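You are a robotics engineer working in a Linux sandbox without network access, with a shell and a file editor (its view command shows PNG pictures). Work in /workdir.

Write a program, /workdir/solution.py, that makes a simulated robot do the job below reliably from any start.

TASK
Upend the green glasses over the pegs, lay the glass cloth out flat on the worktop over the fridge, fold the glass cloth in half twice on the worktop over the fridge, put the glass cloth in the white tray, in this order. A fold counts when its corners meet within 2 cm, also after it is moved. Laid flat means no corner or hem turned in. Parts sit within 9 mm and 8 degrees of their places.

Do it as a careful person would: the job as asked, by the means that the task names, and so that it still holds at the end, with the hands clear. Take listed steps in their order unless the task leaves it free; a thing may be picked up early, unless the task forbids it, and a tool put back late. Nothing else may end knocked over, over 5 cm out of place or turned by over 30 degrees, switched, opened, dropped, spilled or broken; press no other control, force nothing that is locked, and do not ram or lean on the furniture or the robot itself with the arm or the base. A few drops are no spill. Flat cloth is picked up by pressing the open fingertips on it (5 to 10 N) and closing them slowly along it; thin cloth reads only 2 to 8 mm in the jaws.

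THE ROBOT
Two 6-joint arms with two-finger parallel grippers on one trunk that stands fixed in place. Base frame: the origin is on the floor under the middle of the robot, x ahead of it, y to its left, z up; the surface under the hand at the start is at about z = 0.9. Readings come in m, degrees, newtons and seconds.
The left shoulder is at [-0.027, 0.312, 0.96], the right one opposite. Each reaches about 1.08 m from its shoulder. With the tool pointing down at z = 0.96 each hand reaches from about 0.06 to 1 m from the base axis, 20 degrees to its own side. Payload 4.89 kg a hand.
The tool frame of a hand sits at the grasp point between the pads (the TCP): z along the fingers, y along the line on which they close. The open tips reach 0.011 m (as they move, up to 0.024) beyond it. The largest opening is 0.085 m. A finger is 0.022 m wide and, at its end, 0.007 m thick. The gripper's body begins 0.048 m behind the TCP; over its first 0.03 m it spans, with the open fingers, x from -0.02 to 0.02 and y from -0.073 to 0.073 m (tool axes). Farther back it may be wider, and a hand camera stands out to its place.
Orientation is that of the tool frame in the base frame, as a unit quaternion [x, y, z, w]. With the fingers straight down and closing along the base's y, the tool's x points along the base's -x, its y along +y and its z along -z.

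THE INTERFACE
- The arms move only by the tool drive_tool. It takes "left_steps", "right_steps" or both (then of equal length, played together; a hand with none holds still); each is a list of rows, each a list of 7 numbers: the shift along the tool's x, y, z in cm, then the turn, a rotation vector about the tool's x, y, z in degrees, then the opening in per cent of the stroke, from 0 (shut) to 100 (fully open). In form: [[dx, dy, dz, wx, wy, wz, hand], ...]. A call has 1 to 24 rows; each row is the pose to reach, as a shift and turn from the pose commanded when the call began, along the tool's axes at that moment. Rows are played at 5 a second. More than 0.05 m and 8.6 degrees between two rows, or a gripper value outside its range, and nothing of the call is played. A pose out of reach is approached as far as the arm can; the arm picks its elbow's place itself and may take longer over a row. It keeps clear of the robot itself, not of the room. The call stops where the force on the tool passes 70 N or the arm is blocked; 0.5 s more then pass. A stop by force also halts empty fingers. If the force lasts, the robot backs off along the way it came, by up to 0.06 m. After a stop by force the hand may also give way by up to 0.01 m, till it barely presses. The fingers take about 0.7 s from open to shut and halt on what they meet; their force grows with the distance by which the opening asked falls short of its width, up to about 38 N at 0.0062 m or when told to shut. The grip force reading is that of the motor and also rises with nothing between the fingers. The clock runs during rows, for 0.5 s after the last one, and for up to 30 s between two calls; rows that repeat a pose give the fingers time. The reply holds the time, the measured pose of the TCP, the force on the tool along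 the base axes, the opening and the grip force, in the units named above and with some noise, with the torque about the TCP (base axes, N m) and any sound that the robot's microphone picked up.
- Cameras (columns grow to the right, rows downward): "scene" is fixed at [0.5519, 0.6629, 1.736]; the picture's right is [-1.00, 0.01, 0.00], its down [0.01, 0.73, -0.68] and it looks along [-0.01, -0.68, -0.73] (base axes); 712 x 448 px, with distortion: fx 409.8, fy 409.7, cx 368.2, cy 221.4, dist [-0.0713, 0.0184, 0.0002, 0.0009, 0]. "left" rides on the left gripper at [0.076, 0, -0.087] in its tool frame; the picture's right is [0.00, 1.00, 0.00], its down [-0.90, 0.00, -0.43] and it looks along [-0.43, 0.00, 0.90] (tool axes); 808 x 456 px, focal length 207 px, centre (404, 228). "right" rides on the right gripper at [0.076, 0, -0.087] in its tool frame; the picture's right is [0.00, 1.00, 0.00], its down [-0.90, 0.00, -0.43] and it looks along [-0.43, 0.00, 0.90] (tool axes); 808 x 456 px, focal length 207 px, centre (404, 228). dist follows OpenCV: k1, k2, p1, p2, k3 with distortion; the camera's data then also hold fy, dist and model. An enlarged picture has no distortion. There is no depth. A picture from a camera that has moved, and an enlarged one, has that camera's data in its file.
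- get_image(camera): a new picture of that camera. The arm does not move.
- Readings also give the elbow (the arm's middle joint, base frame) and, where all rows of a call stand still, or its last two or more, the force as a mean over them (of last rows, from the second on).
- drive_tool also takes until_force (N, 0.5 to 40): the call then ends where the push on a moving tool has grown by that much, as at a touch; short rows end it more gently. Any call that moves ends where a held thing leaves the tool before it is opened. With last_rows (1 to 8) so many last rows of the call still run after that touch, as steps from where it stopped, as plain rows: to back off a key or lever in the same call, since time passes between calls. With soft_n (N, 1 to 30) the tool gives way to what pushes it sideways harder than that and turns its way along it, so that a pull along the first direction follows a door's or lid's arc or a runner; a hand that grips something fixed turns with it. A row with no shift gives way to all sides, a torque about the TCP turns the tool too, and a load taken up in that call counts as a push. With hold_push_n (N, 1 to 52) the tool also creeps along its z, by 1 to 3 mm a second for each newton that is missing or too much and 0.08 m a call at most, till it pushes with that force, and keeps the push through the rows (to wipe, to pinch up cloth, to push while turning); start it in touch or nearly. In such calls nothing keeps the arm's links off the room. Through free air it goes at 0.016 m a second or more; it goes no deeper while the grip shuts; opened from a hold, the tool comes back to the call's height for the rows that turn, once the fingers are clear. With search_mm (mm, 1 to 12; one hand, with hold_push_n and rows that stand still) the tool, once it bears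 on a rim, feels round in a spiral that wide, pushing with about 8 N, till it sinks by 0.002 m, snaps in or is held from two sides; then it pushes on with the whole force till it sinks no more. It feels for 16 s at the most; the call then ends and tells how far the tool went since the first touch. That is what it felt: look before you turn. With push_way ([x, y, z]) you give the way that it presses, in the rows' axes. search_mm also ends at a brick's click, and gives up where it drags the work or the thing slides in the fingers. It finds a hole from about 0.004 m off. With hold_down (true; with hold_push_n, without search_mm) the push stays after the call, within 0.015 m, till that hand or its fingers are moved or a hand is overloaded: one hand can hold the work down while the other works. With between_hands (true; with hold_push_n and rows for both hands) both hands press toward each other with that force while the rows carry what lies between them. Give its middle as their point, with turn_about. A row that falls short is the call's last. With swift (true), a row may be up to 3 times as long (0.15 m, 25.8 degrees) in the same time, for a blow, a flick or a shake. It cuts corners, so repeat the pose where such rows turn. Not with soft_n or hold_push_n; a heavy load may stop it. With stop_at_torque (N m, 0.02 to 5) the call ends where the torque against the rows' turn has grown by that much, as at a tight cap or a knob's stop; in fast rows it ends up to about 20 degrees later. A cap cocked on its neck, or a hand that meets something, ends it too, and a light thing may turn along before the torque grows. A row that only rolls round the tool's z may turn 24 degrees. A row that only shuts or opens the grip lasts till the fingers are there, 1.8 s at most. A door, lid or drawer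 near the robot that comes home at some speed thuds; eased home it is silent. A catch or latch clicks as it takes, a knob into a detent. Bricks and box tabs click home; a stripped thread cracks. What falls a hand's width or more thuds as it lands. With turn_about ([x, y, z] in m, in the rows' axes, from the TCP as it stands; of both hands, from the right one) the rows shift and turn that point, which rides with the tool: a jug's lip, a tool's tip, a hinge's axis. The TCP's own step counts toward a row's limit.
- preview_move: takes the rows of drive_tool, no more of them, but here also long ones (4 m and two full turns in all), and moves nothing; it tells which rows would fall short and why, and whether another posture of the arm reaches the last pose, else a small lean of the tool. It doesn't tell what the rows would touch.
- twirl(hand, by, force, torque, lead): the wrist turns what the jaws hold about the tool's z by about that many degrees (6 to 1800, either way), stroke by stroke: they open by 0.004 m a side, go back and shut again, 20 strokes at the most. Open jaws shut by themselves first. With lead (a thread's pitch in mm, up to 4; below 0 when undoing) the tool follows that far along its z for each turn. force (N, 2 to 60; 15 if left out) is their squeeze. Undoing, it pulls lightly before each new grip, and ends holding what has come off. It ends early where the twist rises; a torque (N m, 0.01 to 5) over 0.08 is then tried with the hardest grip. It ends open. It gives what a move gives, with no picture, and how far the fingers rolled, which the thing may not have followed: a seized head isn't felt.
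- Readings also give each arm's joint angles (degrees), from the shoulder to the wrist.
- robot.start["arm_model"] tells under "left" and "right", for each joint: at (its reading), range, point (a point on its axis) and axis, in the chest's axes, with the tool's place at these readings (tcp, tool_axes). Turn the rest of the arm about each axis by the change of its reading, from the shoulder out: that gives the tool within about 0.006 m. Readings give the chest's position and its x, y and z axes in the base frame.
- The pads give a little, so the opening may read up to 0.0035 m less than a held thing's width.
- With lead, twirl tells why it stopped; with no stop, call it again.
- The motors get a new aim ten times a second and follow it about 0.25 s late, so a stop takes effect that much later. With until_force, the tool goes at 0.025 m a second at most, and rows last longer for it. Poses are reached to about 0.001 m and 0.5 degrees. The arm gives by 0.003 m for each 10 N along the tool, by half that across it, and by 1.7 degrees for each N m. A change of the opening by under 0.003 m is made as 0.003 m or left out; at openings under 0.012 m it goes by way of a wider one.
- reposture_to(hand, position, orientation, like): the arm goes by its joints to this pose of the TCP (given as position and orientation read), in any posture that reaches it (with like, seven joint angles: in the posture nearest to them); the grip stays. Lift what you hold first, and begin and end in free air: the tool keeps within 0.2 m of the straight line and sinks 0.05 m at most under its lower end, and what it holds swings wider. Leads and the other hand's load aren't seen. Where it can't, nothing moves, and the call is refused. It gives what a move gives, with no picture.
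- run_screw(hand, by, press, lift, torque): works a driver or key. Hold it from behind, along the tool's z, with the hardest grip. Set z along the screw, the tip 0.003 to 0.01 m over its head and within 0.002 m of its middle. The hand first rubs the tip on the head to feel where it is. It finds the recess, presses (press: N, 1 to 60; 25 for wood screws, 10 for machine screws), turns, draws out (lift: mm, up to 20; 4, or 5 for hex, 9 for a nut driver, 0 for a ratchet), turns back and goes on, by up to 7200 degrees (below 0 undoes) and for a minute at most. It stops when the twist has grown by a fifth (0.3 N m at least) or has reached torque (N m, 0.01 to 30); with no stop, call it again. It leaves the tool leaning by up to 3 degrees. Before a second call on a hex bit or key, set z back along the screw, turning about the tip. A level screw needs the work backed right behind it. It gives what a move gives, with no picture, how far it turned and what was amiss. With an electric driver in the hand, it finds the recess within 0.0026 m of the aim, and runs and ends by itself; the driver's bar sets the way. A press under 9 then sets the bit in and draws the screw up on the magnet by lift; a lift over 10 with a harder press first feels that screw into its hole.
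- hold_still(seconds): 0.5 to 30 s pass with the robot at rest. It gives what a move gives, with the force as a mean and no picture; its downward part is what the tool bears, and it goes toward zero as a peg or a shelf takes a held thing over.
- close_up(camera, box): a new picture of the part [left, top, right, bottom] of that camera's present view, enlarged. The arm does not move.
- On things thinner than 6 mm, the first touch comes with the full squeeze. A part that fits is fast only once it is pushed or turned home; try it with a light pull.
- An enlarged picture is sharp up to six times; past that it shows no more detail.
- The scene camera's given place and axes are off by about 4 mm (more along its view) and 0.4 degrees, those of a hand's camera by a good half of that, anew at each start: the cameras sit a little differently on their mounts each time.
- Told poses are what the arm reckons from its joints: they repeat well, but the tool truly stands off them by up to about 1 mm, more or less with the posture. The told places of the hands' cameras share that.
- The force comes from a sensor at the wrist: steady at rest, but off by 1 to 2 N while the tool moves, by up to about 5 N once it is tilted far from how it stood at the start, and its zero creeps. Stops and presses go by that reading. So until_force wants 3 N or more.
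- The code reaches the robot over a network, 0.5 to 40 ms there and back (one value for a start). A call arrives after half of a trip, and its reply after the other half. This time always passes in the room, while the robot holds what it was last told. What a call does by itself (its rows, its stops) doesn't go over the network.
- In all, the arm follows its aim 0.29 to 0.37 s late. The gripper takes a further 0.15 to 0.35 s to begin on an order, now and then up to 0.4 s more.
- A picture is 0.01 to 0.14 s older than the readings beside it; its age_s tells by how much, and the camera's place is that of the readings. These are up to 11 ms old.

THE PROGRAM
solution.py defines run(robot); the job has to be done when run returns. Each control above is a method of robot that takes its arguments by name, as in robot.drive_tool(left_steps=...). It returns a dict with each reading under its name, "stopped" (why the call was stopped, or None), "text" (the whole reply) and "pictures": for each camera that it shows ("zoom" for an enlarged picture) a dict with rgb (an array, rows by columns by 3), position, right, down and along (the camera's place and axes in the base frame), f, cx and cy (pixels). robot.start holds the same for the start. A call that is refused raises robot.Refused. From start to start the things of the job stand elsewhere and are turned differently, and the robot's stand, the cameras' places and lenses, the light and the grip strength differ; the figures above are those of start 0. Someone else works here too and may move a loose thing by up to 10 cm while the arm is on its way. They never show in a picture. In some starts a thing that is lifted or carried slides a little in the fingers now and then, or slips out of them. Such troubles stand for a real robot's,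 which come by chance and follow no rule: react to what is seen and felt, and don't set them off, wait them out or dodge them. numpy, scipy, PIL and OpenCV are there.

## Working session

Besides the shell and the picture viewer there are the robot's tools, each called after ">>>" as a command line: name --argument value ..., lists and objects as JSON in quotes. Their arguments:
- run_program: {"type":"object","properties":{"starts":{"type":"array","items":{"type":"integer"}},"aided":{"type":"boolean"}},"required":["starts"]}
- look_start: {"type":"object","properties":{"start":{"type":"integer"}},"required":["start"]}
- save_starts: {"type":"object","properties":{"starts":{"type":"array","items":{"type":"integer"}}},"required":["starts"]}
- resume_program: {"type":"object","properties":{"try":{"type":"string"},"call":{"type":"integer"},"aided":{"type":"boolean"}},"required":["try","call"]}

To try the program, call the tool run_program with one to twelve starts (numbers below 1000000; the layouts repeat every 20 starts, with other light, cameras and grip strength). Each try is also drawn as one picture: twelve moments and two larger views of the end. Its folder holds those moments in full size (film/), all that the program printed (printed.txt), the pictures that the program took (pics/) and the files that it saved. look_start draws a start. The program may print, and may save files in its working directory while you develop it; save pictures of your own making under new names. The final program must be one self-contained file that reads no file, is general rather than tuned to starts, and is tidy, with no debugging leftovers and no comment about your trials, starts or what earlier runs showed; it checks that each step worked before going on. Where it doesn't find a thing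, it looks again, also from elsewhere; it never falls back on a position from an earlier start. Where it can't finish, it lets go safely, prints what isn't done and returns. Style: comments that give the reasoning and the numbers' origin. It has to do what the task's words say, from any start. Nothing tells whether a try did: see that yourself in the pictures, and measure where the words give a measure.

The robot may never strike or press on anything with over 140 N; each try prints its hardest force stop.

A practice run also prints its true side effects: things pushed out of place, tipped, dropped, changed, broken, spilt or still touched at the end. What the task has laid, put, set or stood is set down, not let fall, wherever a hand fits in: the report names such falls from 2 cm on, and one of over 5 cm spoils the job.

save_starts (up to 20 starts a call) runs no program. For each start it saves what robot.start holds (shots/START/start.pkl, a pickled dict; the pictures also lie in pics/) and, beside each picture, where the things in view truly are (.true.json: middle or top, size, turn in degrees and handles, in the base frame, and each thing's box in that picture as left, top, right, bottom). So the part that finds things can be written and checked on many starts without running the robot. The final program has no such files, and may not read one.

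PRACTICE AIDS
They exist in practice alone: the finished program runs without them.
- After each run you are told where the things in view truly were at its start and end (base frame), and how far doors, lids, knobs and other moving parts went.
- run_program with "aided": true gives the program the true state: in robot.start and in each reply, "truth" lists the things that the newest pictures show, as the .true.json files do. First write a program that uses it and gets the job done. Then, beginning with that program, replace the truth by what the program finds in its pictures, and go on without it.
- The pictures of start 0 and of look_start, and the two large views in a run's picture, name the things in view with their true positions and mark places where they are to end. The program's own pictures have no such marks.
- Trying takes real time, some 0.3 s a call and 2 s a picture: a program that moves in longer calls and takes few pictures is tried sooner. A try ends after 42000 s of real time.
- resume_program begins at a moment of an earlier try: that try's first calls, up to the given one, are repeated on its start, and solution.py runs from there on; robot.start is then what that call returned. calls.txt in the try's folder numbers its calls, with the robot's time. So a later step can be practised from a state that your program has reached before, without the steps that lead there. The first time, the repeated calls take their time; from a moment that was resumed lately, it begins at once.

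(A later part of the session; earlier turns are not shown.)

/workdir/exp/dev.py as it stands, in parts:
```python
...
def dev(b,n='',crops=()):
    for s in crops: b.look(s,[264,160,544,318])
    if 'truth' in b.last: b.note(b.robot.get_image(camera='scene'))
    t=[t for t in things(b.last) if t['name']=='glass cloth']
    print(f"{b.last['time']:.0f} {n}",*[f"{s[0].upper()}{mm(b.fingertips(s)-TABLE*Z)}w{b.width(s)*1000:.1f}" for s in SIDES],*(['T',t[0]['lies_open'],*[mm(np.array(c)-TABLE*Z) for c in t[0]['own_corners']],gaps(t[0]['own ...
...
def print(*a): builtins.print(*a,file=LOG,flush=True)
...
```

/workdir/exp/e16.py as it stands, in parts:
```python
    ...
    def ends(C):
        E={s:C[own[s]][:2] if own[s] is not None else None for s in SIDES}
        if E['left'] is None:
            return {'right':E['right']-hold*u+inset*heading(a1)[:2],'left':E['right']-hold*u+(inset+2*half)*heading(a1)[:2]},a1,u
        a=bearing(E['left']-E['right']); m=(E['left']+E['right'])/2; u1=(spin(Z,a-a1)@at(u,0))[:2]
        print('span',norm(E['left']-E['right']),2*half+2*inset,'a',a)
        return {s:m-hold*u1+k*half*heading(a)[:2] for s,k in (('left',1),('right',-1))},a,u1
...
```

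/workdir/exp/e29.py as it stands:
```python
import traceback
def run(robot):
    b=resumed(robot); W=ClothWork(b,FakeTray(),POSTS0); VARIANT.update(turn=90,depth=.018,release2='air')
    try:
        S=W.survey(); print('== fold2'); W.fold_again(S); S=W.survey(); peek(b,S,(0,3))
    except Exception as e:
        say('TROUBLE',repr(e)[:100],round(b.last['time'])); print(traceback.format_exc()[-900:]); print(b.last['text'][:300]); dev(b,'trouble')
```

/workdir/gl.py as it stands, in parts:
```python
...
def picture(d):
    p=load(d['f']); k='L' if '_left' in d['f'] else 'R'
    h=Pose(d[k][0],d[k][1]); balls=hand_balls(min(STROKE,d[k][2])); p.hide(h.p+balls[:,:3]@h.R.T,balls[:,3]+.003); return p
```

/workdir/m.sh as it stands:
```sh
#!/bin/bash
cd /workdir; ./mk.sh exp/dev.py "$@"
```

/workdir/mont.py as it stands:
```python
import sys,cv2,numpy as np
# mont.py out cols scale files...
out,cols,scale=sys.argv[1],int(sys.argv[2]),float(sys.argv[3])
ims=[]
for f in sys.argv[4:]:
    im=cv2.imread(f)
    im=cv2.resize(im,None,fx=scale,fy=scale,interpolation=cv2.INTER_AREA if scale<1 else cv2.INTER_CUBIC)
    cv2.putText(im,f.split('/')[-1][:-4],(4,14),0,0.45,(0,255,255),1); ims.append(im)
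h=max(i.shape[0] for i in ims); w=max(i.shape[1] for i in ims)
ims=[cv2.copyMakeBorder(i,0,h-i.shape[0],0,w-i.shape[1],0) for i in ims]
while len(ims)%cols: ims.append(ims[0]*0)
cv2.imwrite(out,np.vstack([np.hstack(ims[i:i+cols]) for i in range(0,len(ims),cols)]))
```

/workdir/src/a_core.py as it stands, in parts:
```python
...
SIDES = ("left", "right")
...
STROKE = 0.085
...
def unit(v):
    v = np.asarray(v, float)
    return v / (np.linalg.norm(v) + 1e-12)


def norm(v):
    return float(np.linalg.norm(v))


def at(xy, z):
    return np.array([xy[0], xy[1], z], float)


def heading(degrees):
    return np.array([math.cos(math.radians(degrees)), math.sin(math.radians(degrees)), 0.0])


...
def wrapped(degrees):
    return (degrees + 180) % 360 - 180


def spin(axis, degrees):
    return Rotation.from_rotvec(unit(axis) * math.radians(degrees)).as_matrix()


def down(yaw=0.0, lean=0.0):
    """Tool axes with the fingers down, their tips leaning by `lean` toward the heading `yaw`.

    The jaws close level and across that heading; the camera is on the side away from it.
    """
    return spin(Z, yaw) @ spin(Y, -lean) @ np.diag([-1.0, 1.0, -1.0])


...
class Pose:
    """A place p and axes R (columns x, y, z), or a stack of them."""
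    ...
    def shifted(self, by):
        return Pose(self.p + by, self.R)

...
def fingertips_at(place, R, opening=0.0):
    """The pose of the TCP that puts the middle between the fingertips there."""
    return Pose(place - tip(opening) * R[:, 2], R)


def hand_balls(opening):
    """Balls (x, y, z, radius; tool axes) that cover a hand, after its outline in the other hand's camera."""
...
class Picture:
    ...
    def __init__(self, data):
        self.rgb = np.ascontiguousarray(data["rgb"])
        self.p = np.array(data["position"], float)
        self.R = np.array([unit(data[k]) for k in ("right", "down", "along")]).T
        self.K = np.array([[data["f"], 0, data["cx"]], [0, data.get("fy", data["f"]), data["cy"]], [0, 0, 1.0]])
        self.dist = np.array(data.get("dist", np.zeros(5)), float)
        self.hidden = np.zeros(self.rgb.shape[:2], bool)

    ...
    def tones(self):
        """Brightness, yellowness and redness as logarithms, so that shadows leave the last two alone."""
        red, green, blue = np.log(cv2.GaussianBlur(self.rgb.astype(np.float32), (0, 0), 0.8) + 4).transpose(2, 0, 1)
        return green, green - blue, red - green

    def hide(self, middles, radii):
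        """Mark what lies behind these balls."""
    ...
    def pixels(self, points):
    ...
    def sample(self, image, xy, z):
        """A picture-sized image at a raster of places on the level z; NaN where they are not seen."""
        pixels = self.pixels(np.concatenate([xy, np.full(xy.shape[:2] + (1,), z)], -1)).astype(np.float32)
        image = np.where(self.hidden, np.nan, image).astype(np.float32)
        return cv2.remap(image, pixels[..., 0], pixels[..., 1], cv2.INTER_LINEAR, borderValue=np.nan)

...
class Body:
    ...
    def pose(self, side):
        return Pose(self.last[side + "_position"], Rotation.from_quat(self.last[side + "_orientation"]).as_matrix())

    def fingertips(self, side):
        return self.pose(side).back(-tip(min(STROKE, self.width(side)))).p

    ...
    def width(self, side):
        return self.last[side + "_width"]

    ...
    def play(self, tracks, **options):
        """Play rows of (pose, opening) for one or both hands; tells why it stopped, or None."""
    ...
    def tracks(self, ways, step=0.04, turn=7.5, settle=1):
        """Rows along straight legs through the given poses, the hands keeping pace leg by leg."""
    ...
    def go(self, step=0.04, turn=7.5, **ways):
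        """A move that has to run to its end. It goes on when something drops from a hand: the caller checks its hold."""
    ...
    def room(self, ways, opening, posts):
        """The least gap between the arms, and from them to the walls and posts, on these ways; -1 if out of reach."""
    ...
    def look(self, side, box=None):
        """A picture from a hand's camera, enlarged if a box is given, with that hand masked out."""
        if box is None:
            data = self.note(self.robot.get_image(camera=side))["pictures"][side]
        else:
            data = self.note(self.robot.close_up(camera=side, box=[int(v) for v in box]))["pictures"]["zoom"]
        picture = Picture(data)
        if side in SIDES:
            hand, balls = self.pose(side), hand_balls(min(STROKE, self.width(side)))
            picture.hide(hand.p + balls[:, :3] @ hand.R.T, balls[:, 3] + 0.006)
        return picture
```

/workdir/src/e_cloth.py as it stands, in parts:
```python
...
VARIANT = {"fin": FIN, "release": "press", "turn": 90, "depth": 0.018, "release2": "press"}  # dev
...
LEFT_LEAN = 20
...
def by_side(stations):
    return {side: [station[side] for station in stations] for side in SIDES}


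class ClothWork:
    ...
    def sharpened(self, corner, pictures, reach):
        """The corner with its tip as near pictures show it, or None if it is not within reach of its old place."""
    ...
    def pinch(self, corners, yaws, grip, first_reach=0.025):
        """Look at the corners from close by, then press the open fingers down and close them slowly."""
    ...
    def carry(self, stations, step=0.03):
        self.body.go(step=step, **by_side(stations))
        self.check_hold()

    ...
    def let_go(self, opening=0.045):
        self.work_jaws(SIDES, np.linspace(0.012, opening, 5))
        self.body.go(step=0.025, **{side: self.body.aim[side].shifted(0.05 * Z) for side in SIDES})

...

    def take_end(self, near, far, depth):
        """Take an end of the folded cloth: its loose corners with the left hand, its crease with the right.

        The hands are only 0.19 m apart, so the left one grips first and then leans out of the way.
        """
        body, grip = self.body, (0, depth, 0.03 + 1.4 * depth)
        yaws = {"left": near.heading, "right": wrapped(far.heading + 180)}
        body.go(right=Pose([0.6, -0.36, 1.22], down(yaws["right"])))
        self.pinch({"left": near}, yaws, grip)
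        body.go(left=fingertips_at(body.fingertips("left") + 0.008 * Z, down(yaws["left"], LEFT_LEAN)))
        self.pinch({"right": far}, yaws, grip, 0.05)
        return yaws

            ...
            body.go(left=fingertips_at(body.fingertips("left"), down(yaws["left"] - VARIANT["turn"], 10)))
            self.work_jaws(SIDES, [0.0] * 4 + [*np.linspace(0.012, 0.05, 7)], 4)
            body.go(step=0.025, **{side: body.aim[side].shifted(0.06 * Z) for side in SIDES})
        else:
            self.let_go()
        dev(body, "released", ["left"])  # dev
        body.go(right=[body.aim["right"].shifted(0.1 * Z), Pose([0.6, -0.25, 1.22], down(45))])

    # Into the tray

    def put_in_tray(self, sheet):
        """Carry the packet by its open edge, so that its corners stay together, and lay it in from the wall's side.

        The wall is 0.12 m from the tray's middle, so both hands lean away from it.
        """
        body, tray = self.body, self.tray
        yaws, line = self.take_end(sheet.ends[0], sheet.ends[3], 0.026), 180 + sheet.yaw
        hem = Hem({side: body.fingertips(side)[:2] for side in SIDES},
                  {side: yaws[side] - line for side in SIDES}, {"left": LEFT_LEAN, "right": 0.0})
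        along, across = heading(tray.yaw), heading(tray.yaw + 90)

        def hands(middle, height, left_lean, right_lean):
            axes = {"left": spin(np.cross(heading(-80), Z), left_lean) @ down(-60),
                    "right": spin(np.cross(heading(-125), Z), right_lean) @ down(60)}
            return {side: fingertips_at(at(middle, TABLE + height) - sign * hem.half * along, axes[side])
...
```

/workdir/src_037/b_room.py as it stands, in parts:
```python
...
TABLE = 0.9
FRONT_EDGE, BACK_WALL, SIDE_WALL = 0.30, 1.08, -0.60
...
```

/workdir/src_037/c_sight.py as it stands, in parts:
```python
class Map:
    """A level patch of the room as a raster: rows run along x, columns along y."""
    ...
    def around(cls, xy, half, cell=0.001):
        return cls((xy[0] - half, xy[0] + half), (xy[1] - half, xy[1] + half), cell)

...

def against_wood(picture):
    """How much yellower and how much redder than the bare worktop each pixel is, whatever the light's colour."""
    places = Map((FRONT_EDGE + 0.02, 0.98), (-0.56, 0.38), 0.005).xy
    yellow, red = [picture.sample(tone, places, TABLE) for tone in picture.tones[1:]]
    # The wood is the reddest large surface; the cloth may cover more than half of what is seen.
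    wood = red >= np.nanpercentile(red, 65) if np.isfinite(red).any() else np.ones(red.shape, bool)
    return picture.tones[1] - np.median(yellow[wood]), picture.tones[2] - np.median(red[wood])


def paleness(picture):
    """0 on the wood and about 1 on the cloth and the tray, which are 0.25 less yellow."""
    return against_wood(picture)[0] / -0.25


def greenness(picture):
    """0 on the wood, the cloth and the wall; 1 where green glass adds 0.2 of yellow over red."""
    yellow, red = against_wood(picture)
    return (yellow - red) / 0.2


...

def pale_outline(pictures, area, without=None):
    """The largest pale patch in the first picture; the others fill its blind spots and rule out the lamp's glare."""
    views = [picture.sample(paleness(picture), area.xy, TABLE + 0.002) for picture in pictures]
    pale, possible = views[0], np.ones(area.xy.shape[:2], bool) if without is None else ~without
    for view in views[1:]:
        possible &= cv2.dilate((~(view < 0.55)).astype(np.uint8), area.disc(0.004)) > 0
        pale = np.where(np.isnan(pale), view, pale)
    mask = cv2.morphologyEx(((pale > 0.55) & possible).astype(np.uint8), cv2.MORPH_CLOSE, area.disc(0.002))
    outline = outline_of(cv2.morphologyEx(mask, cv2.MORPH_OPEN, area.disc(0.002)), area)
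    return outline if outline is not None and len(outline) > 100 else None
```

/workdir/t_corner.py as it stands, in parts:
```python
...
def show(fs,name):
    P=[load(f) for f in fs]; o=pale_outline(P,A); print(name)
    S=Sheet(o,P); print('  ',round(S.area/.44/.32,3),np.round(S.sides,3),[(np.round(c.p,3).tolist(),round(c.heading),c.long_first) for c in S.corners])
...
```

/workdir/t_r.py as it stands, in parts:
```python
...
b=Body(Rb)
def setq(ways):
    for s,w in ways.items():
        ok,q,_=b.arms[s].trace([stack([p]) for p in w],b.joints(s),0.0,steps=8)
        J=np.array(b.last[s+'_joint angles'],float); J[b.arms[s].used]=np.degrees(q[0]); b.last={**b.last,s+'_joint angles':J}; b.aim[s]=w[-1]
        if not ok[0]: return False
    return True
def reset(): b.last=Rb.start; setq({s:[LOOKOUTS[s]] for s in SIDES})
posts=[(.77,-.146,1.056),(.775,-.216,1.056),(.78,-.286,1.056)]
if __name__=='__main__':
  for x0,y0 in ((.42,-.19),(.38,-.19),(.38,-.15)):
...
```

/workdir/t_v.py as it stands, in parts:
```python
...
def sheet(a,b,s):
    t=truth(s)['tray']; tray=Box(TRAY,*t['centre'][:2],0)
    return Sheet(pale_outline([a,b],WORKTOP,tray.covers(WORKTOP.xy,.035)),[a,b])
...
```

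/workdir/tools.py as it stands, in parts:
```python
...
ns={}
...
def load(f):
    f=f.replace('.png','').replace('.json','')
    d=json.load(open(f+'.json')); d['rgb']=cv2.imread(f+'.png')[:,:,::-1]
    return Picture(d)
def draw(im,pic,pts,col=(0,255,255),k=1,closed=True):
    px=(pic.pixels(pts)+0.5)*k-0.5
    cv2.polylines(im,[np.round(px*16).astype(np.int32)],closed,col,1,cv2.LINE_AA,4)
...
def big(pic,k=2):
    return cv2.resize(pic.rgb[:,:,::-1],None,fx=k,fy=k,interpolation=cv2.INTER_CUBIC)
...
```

View /workdir/v/a.png

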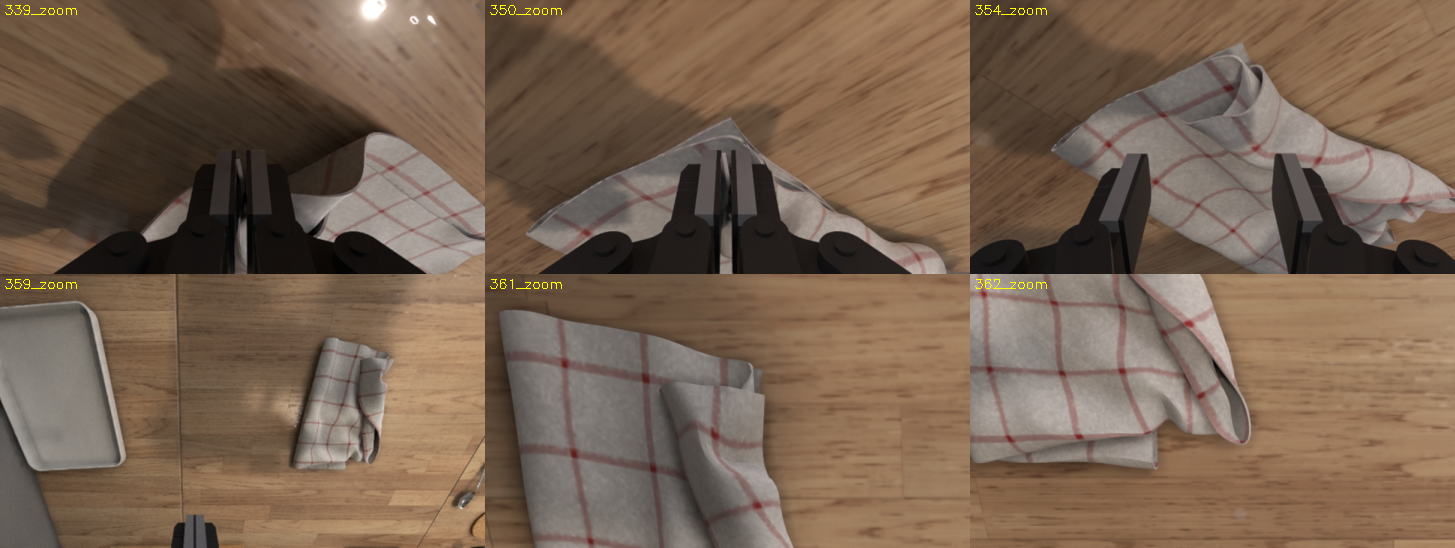

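```bash
cd /workdir
python3 - <<'E'
p='src/e_cloth.py'; s=open(p).read()
old=s[s.index('    def take_end'):s.index('    # Into the tray')]
new='''    def take_end(self, near, far, depth, flip):
        """Take an end of the folded cloth: its loose corners with the left hand, its crease with the right.

        The hands are only 0.19 m apart, so the left one grips first and then leans out of the way.
        """
        body, grip = self.body, (0, depth, 0.03 + 1.4 * depth)
        yaws = {"left": near.heading, "right": wrapped(far.heading + flip)}
        body.go(right=Pose([0.6, -0.36, 1.22], down(yaws["right"])))
        self.pinch({"left": near}, yaws, grip)
        body.go(left=fingertips_at(body.fingertips("left") + 0.008 * Z, down(yaws["left"], LEFT_LEAN)))
        self.pinch({"right": far}, yaws, grip, 0.05)
        return yaws

    def fold_again(self, sheet):
        """The right end over the top onto the left one; hung up, the lower corners would fall apart."""
        body, lying = self.body, sheet.ends[0]
        self.take_end(sheet.ends[1], sheet.ends[2], VARIANT["depth"], 0)
        start, pictures = body.fingertips("left")[:2], []
        span = norm(body.fingertips("right")[:2] - start)
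        forward, aside = heading(sheet.yaw + 90)[:2], heading(sheet.yaw)[:2]
        length = (lying.p - start) @ forward

        def over(back, up, pitch, more=0.0):
            end = lying.p - VARIANT["short"] * forward + VARIANT["in"] * aside
            place = start + (1 - back / length) * (end - start)
            return {side: fingertips_at(at(place + across * aside, TABLE + up),
                                        spin(Y, -roll) @ down(sheet.yaw + 90 + turn * VARIANT["turn"], -pitch))
                    for side, across, roll, turn in (("left", -more / 2, 14, -1), ("right", span + more / 2, 0, 1))}

        pitch = VARIANT["pitch"]
        self.carry([over(length - 0.03, 0.045, 0)], 0.02)
        self.carry([over(length / 2 + 0.03, length / 2 - 0.02, 0)], 0.02)
        body.play(body.tracks(by_side([over(length / 2 + 0.03, length / 2 - 0.02, 0, 0.06)]), 0.003), until_force=3)
        span = norm(body.fingertips("right") - body.fingertips("left")) - 0.008
        dev(body, "lifted")  # dev
        for stations, reach in ((((length / 2 - 0.02, length / 2 - 0.015, 0), (0.06, 0.07, 0)), 0.04), (((0.02, 0.035, pitch / 2),), 0.02)):
            self.carry([over(*station) for station in stations], 0.02)
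            dev(body, "back")  # dev
            pictures.insert(0, body.look("left"))
            lying = self.sharpened(lying, pictures, reach) or lying
        self.carry([over(0, 0.017, pitch)], 0.02)
        dev(body, "down", ["left"])  # dev
        self.let_go()
        dev(body, "released", ["left"])  # dev
        body.go(right=[body.aim["right"].shifted(0.1 * Z), Pose([0.6, -0.25, 1.22], down(45))])

'''
s=s.replace(old,new).replace('self.take_end(sheet.ends[0], sheet.ends[3], 0.026)','self.take_end(sheet.ends[0], sheet.ends[3], 0.026, 180)')
open(p,'w').write(s)
E
cat > t_r2.py <<'E'
from t_r import *
for x0,y0 in ((.42,-.19),(.39,-.21)):
  for roll,lp,rp in ((14,0,0),(14,30,30),(14,30,0),(14,45,30),(20,45,45)):
    def st(t,h,k): return {'left':fingertips_at(at((x0+.012,y0+.012+t*.28),TABLE+h),spin(Y,-roll)@down(90,-lp*k)),'right':fingertips_at(at((x0+.2,y0+.012+t*.28),TABLE+h),down(90,-rp*k))}
    reset(); W=by_side([st(0,.14,0),st(0,.02,0),st(.5,.15,0),st(1,.015,1),st(1,.08,1)]); out=[]
    setq({s:w[:1] for s,w in W.items()})
    for k in range(1,5):
        out.append(round(1000*b.room({s:[w[k]] for s,w in W.items()},.045 if k==4 else 0.,posts))); setq({s:[w[k]] for s,w in W.items()})
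    print(x0,y0,roll,lp,rp,out)
E
python3 t_r2.py; sed -i "s/VARIANT.update(.*/VARIANT.update({'turn':0,'depth':.018,'pitch':30,'short':.022,'in':.012})/" exp/e29.py; ./m.sh exp/e29.py
```

```text
0.42 -0.19 14 0 0 [51, 52, 63, 65]
0.42 -0.19 14 30 30 [51, 52, 62, 62]
0.42 -0.19 14 30 0 [51, 52, 65, 73]
0.42 -0.19 14 45 30 [51, 52, 60, 60]
0.42 -0.19 20 45 45 [58, 52, -1000, -1000]
0.39 -0.21 14 0 0 [50, 52, 63, 65]
0.39 -0.21 14 30 30 [50, 52, 62, 62]
0.39 -0.21 14 30 0 [50, 52, 65, 73]
0.39 -0.21 14 45 30 [50, 52, 60, 60]
0.39 -0.21 20 45 45 [74, 75, 68, -1000]
```

>>> resume_program --try "runs/039_start2" --call 272 --aided true

```text
start 2: the program ran to its end; ended at 545 s after 45 calls; force stops 0; side effects: none; picture: runs/041_start2/film.png
truly, at the start (base frame, m): peg board middle [0.879, -0.278, 0.947], turned -88.0 degrees; green juice glass middle [0.625, -0.199, 0.97], turned -111.0 degrees; green juice glass middle [0.644, -0.282, 0.97], turned -70.0 degrees; green juice glass middle [0.738, -0.367, 0.97], turned -104.0 degrees; green juice glass middle [0.681, -0.446, 0.97], turned -92.0 degrees; green juice glass middle [0.687, -0.52, 0.97], turned -72.0 degrees; glass cloth middle [0.473, -0.271, 0.916], its own corners [[0.364, -0.347, 0.901], [0.594, -0.361, 0.903], [0.588, -0.199, 0.901], [0.357, -0.215, 0.901]], 28% lying open; worktop over the fridge top [0.57, 0.06, 0.9], turned -90.0 degrees; cloth tray top [0.485, -0.486, 0.904], turned 4.0 degrees; white tray middle [0.485, -0.486, 0.915], turned 4.0 degrees
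truly, at the end (base frame, m): peg board middle [0.879, -0.278, 0.947], turned -88.0 degrees; green juice glass middle [0.88, -0.415, 0.986], turned -138.0 degrees; green juice glass middle [0.879, -0.345, 0.986], turned -170.0 degrees; green juice glass middle [0.875, -0.134, 0.986], turned -67.0 degrees; green juice glass middle [0.876, -0.206, 0.986], turned -67.0 degrees; green juice glass middle [0.876, -0.275, 0.986], turned -98.0 degrees; glass cloth middle [0.505, 0.055, 0.905], its own corners [[0.375, 0.141, 0.904], [0.386, 0.127, 0.908], [0.403, 0.098, 0.901], [0.417, 0.09, 0.903]], 31% lying open; worktop over the fridge top [0.57, 0.06, 0.9], turned -90.0 degrees; cloth tray top [0.485, -0.486, 0.904], turned 4.0 degrees; small wine glass middle [0.62, 0.495, 0.976], turned -90.0 degrees; teaspoon middle [0.65, 0.415, 0.907], turned -4.0 degrees; white tray middle [0.485, -0.486, 0.915], turned 4.0 degrees; kitchen scale tare button middle [0.864, 0.205, 0.919], slid to -0.0 (shut 0.0, open 0.002)
truly, parts that move: kitchen scale tare button slides from 0 (shut) to 2 (open) mm: -0 at the start, -0 to -0 on the way, -0 at the end
```

```bash
cd /workdir; cat > show.sh <<'E'
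#!/bin/bash
# show.sh RUNDIR fields : log + montage of the chosen zoom pictures
cd /workdir; cut -c1-170 runs/$1/log.txt | sed 's/survey L([^)]*)w[0-9.]* R([^)]*)w[0-9.]* /s /' | grep -v "tip (\|^   S \|^==" | tail -${3:-7}
cd runs/$1/pics; python3 ../../../mont.py ../../../v/a.png 3 0.55 $(echo $(ls *_zoom.png) | cut -d' ' -f$2)
E
chmod +x show.sh; ./show.sh 041_start2 3,4,5,6,7,8
```

```text
518 pinched L(436,-182,6)w3.1 R(603,-177,0)w3.5 T 0.44 (422,-199,22) (427,-191,21) (403,97,1) (417,88,5) G 9 17 all 297
523 lifted L(425,-75,122)w3.1 R(590,-61,120)w3.1 T 0.28 (420,-86,147) (420,-83,140) (403,97,1) (417,88,5) G 8 17 all 235
526 back L(414,29,69)w3.1 R(574,41,70)w3.1 T 0.23 (409,19,94) (409,21,87) (403,97,1) (417,88,5) G 7 17 all 122
527 back L(410,66,35)w3.1 R(571,78,35)w3.1 T 0.24 (404,62,61) (405,63,54) (403,97,1) (417,89,5) G 7 17 all 69
528 down L(409,84,16)w3.1 R(569,96,17)w3.1 T 0.25 (402,88,43) (403,86,35) (404,99,1) (417,90,2) G 8 16 all 44
537 released L(408,85,66)w45.2 R(569,97,67)w45.2 T 0.31 (375,141,4) (386,127,8) (403,98,1) (417,90,3) G 18 16 all 66
544 s T 0.31 (375,141,4) (386,127,8) (403,98,1) (417,90,3) G 18 16 all 66
```

View /workdir/v/a.png

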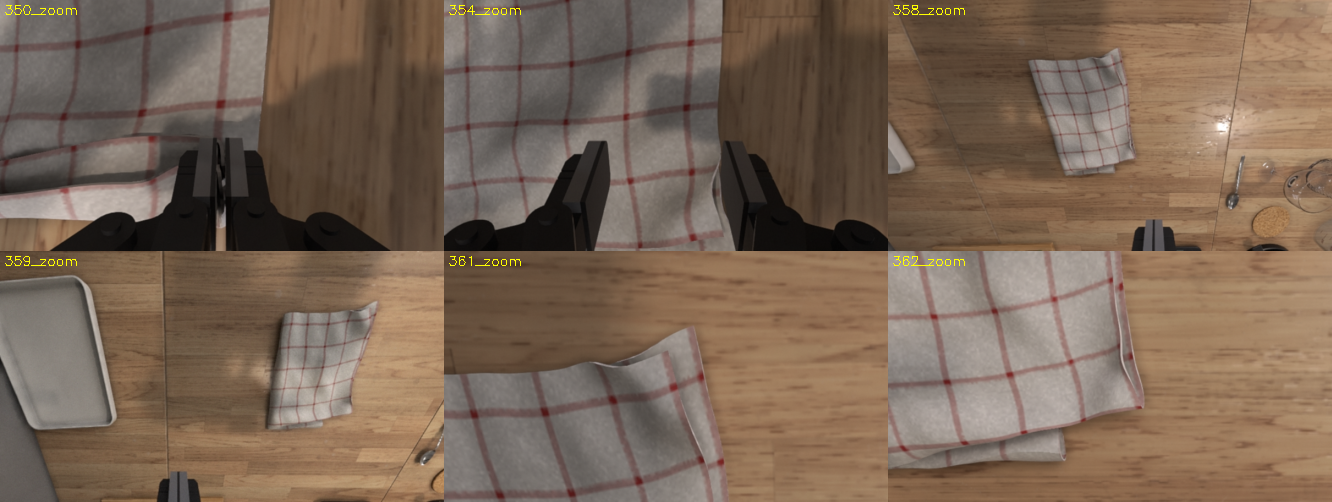

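```bash
cd /workdir; for s in 1 3 10; do grep -B4 "^TROUBLE" runs/039_start$s/log.txt | cut -c1-150 | head -4; done; cd runs; python3 ../mont.py ../v/a.png 3 0.55 $(for s in 1 3 10; do ls 039_start$s/pics/*_{left,right}.png | sort -t/ -k3 -n | tail -1; done)
```

```text
   S 0.254 (171,219,159,191) (547,-206)140L89 (550,-44)-134L71 (349,-55)-39S58 (304,-123)-28S65
552 survey L(570,210,334)w0.0 R(559,-231,323)w0.0 T 0.27 (302,-120,9) (349,-129,15) (346,-47,24) (358,-41,17) G 48 15 all 97
== tray
   tip (357,-50) (296,-58)
== tray
   tip (346,-46) (349,-40)
554 pinched L(378,-56,1)w4.8 R(601,-251,294)w0.0 T 0.28 (295,-177,5) (360,-148,6) (358,-43,3) (346,-42,2) G 71 12 all 148
   tip (521,7) (502,89)
== fold2
   tip (409,109) (408,108)
465 pinched L(427,91,1)w4.0 R(599,-250,295)w0.0 T 0.46 (415,-162,1) (427,-183,4) (412,105,12) (425,92,11) G 24 18 all 289
   tip (623,132) (624,216)
```

View /workdir/v/a.png

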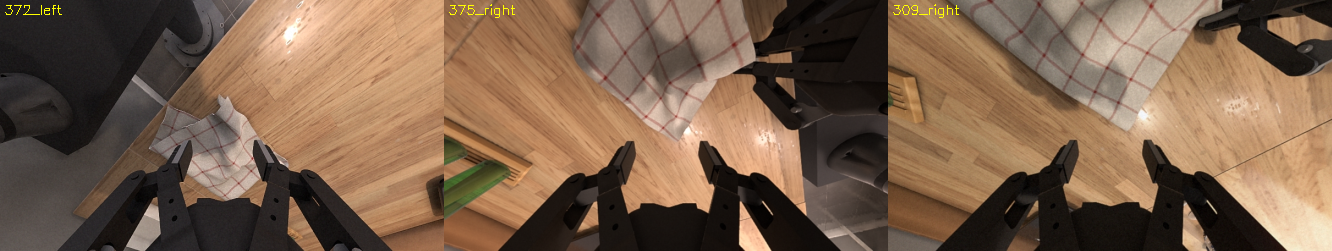

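```bash
cd /workdir; cat > t_gl.py <<'E'
from tools import *
def lin(p): return (cv2.GaussianBlur(p.rgb.astype(np.float32),(0,0),0.8)/255)**2.2
def tint(p):
    places=Map((FRONT_EDGE+.02,.98),(-.56,.38),.005).xy
    L=lin(p); red=p.sample(p.tones[2],places,TABLE); wood=red>=np.nanpercentile(red,65)
    W=[np.median(p.sample(L[...,k],places,TABLE)[wood]) for k in range(3)]
    return L,W
F=['runs/039_start3/pics/375_right','runs/039_start10/pics/309_right']+[sorted(glob.glob(f'runs/039_start{s}/pics/*_left.png'),key=lambda f:int(f.split('/')[-1].split('_')[0]))[k] for s,k in ((5,2),(8,2))]
rows=[]
for f in F:
    p=load(f); L,W=tint(p); print(np.round(W,3))
    a=np.clip(paleness(p),0,1); g=np.clip(L[...,1]/W[1]/4,0,1); d=np.clip((L[...,0]-L[...,2])/(W[0]-W[2])/1.5,0,1)
    rows.append(np.hstack([p.rgb[:300,200:680,::-1]]+[cv2.applyColorMap((x[:300,200:680]*255).astype(np.uint8),cv2.COLORMAP_TURBO) for x in (a,g,d)]))
cv2.imwrite('v/a.png',cv2.resize(np.vstack(rows),None,fx=.7,fy=.7,interpolation=cv2.INTER_AREA))
E
python3 t_gl.py
```

```text
[0.416 0.199 0.089]
[0.345 0.18  0.077]
[0.246 0.123 0.05 ]
[0.225 0.112 0.052]
```

View /workdir/v/a.png

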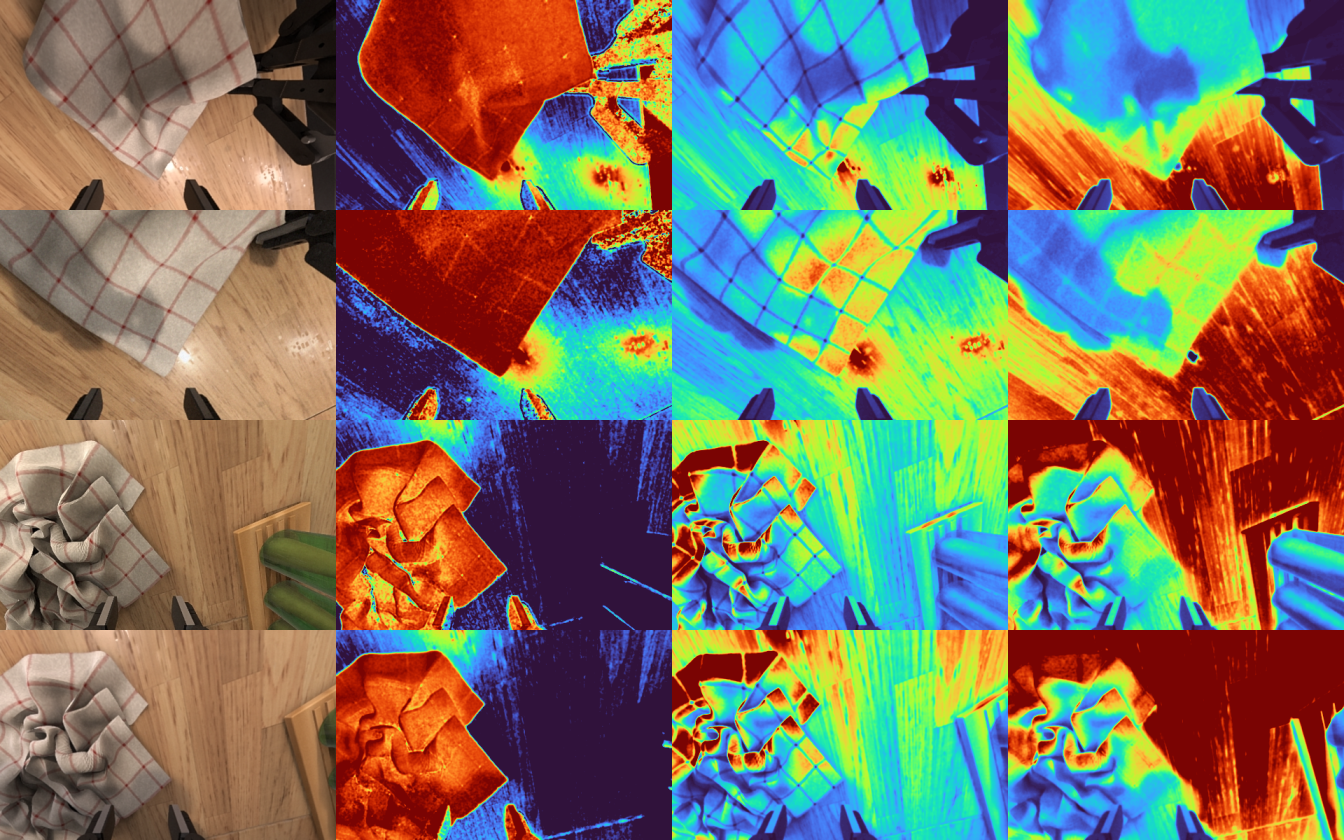

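```bash
cd /workdir; cat > t_gl.py <<'E'
from tools import *
def clothness(p):
    pale=paleness(p)
    L=(cv2.GaussianBlur(p.rgb.astype(np.float32),(0,0),0.8)/255)**2.2
    sure=(pale>.75)&(L[...,1]>.06)&~p.hidden; wood=(np.abs(pale)<.2)&(L[...,1]>.02)
    k=np.median((L[...,0]/L[...,2])[sure]); a=L[...,0]-k*L[...,2]
    size=int(p.K[0,0]*.2)|1
    ref=np.maximum(cv2.GaussianBlur(cv2.dilate(cv2.GaussianBlur(a,(0,0),3),np.ones((size,size),np.uint8)),(0,0),3),np.median(a[wood])*.7)
    return pale,a/ref
F=['runs/039_start3/pics/375_right','runs/039_start10/pics/309_right']+[sorted(glob.glob(f'runs/039_start{s}/pics/*_left.png'),key=lambda f:int(f.split('/')[-1].split('_')[0]))[k] for s,k in ((5,4),(8,4))]
rows=[]
for f in F:
    p=load(f); pale,a=clothness(p); m=(pale>.55)*.5+((pale>.55)&(a<.4)&(p.rgb[...,0]<245))*.5
    rows.append(np.hstack([p.rgb[:300,200:680,::-1]]+[cv2.applyColorMap((np.clip(x,0,1)[:300,200:680]*255).astype(np.uint8),cv2.COLORMAP_TURBO) for x in (a,m)]))
cv2.imwrite('v/a.png',cv2.resize(np.vstack(rows),None,fx=.7,fy=.7,interpolation=cv2.INTER_AREA))
E
python3 t_gl.py
```

```text
(no output)
```

View /workdir/v/a.png

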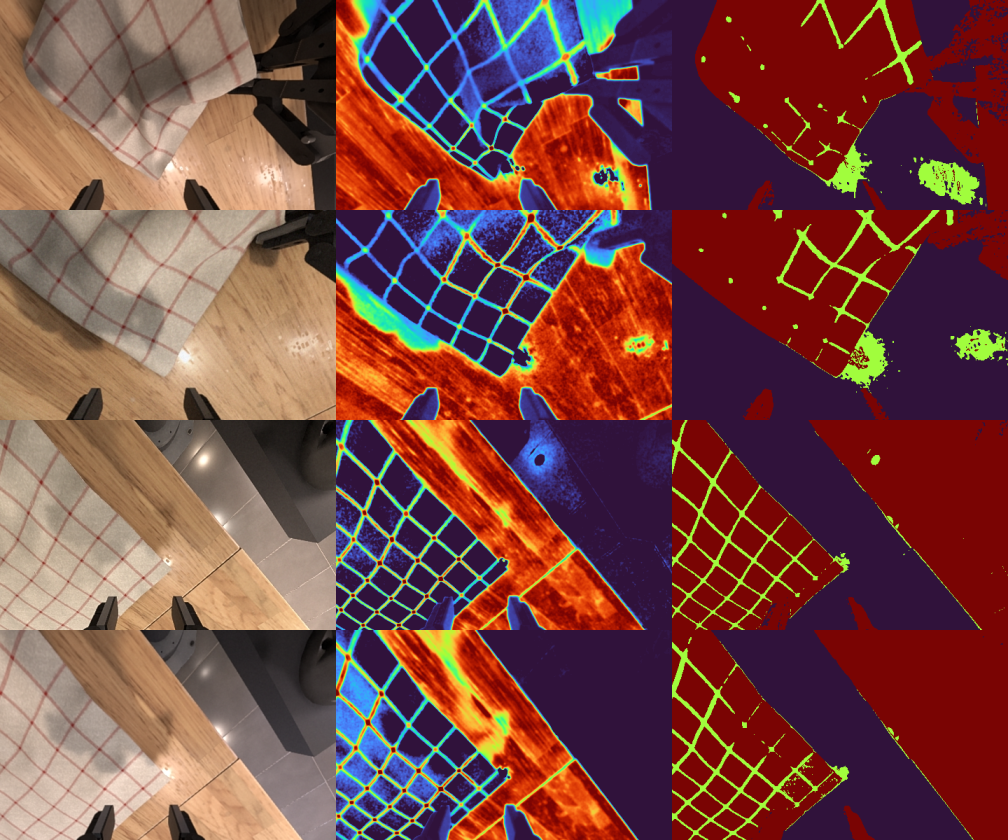

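```bash
cd /workdir; python3 - <<'E'
p='src/c_sight.py'; s=open(p).read()
s=s.replace('''def greenness(picture):''','''def clothness(picture):
    """Paleness without the lamps' sheen, which adds white to the wood's yellow where the cloth covers it up."""
    pale, light = paleness(picture), np.exp(2.2 * picture.tones[0])
    seen = picture.sample(pale, SAMPLES, TABLE)
    white = np.median(seen[seen > 0.75]) if (seen > 0.75).any() else 1.0
    yellow = (light * (1 - np.exp(2.2 * 0.25 * (pale - white)))).astype(np.float32)
    # The sheen is up to 0.1 rad across; round it the wood shows how much yellow the light gives there.
    window = np.ones((int(0.2 * picture.K[0, 0]) | 1,) * 2, np.uint8)
    wood = np.maximum(cv2.dilate(cv2.GaussianBlur(yellow, (0, 0), 3), window), 0.3 * light)
    return np.where(yellow > 0.55 * wood, 0, pale)


def greenness(picture):''')
s=s.replace('''    places = Map((FRONT_EDGE + 0.02, 0.98), (-0.56, 0.38), 0.005).xy
    yellow, red = [picture.sample(tone, places, TABLE)''','''    yellow, red = [picture.sample(tone, SAMPLES, TABLE)''')
s=s.replace('def against_wood(picture):','SAMPLES = Map((FRONT_EDGE + 0.02, 0.98), (-0.56, 0.38), 0.005).xy\n\n\ndef against_wood(picture):')
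s=s.replace('''def pale_outline(pictures, area, without=None):''','''def pale_outline(pictures, area, without):''')
s=s.replace('picture.sample(paleness(picture), area.xy, TABLE + 0.002)','picture.sample(clothness(picture), area.xy, TABLE + 0.002)')
s=s.replace('np.ones(area.xy.shape[:2], bool) if without is None else ~without','~without & (area.xy[..., 0] > FRONT_EDGE + 0.005)')
open(p,'w').write(s)
p='src/a_core.py'; s=open(p).read()
old=s[s.index('        if side in SIDES:\n            hand, balls'):]
new='''        for hand_side in SIDES:
            hand, balls = self.pose(hand_side), hand_balls(min(STROKE, self.width(hand_side)))
            picture.hide(hand.p + balls[:, :3] @ hand.R.T, balls[:, 3] + 0.006)
        return picture
'''
print(old)
open('/tmp/new_look.txt','w').write(new)
E
cat > t_tip.py <<'E'
from tools import *
import re
CAM=np.array([[0,1,0],[-.9027,0,-.4303],[-.4303,0,.9027]]).T
def hand_of(p):
    R=p.R@CAM.T; return Pose(p.p-R@np.array([.076,0,-.087]),R)
def pairs(run,s):
    out=[]
    for side in SIDES:
        F=sorted(glob.glob(f'runs/{run:03d}_start{s}/pics/*_{side}.png'),key=lambda f:int(f.split('/')[-1].split('_')[0]))
        J=[json.load(open(f[:-4]+'.json'))['position'][2] for f in F]
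        out+=[(F[i],F[i+1]) for i in range(len(F)-1) if abs(J[i]-1.148)<.008 and abs(J[i+1]-1.093)<.008]
    return out
if __name__=='__main__':
  new=ns['clothness']; tiles=[]; n=0
  for s in range(12):
    for fa,fb in pairs(39,s):
        a,b=load(fa),load(fb); ha,hb=hand_of(a),hand_of(b); inward=unit((hb.p-ha.p)[:2])
        for p,h in ((a,ha),(b,hb)):
            B=hand_balls(.055); p.hide(h.p+B[:,:3]@h.R.T,B[:,3]+.008)
        area=Map.around(hb.p[:2]-.01*inward,.085); T=[]; O=[]
        for f in (paleness,new):
            ns['clothness']=f; o=pale_outline([b,a],area,np.zeros(area.xy.shape[:2],bool)); O.append(o); T.append(o[np.argmin(o@inward)] if o is not None else np.zeros(2))
        n+=1
        if norm(T[0]-T[1])>.0025 and O[1] is not None:
            im=big(b,2); draw(im,b,np.c_[O[0],0*O[0][:,0]+.902],(0,0,255),2); draw(im,b,np.c_[O[1],0*O[1][:,0]+.902],(0,255,0),2); u,v=(2*b.pixels(at(T[1],.902))).astype(int)
            im=im[max(v-90,0):,max(u-110,0):][:180,:220].copy(); cv2.putText(im,f'{s} {fb[-13:-4]} {1000*norm(T[0]-T[1]):.0f}',(2,12),0,.4,(0,255,255),1); tiles.append(im)
  print(n,len(tiles)); tiles=tiles[:24]
  while len(tiles)%6: tiles.append(tiles[0]*0)
  cv2.imwrite('v/a.png',np.vstack([np.hstack(tiles[i:i+6]) for i in range(0,len(tiles),6)]))
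E
python3 t_tip.py
```

```text
        if side in SIDES:
            hand, balls = self.pose(side), hand_balls(min(STROKE, self.width(side)))
            picture.hide(hand.p + balls[:, :3] @ hand.R.T, balls[:, 3] + 0.006)
        return picture

99 5
```

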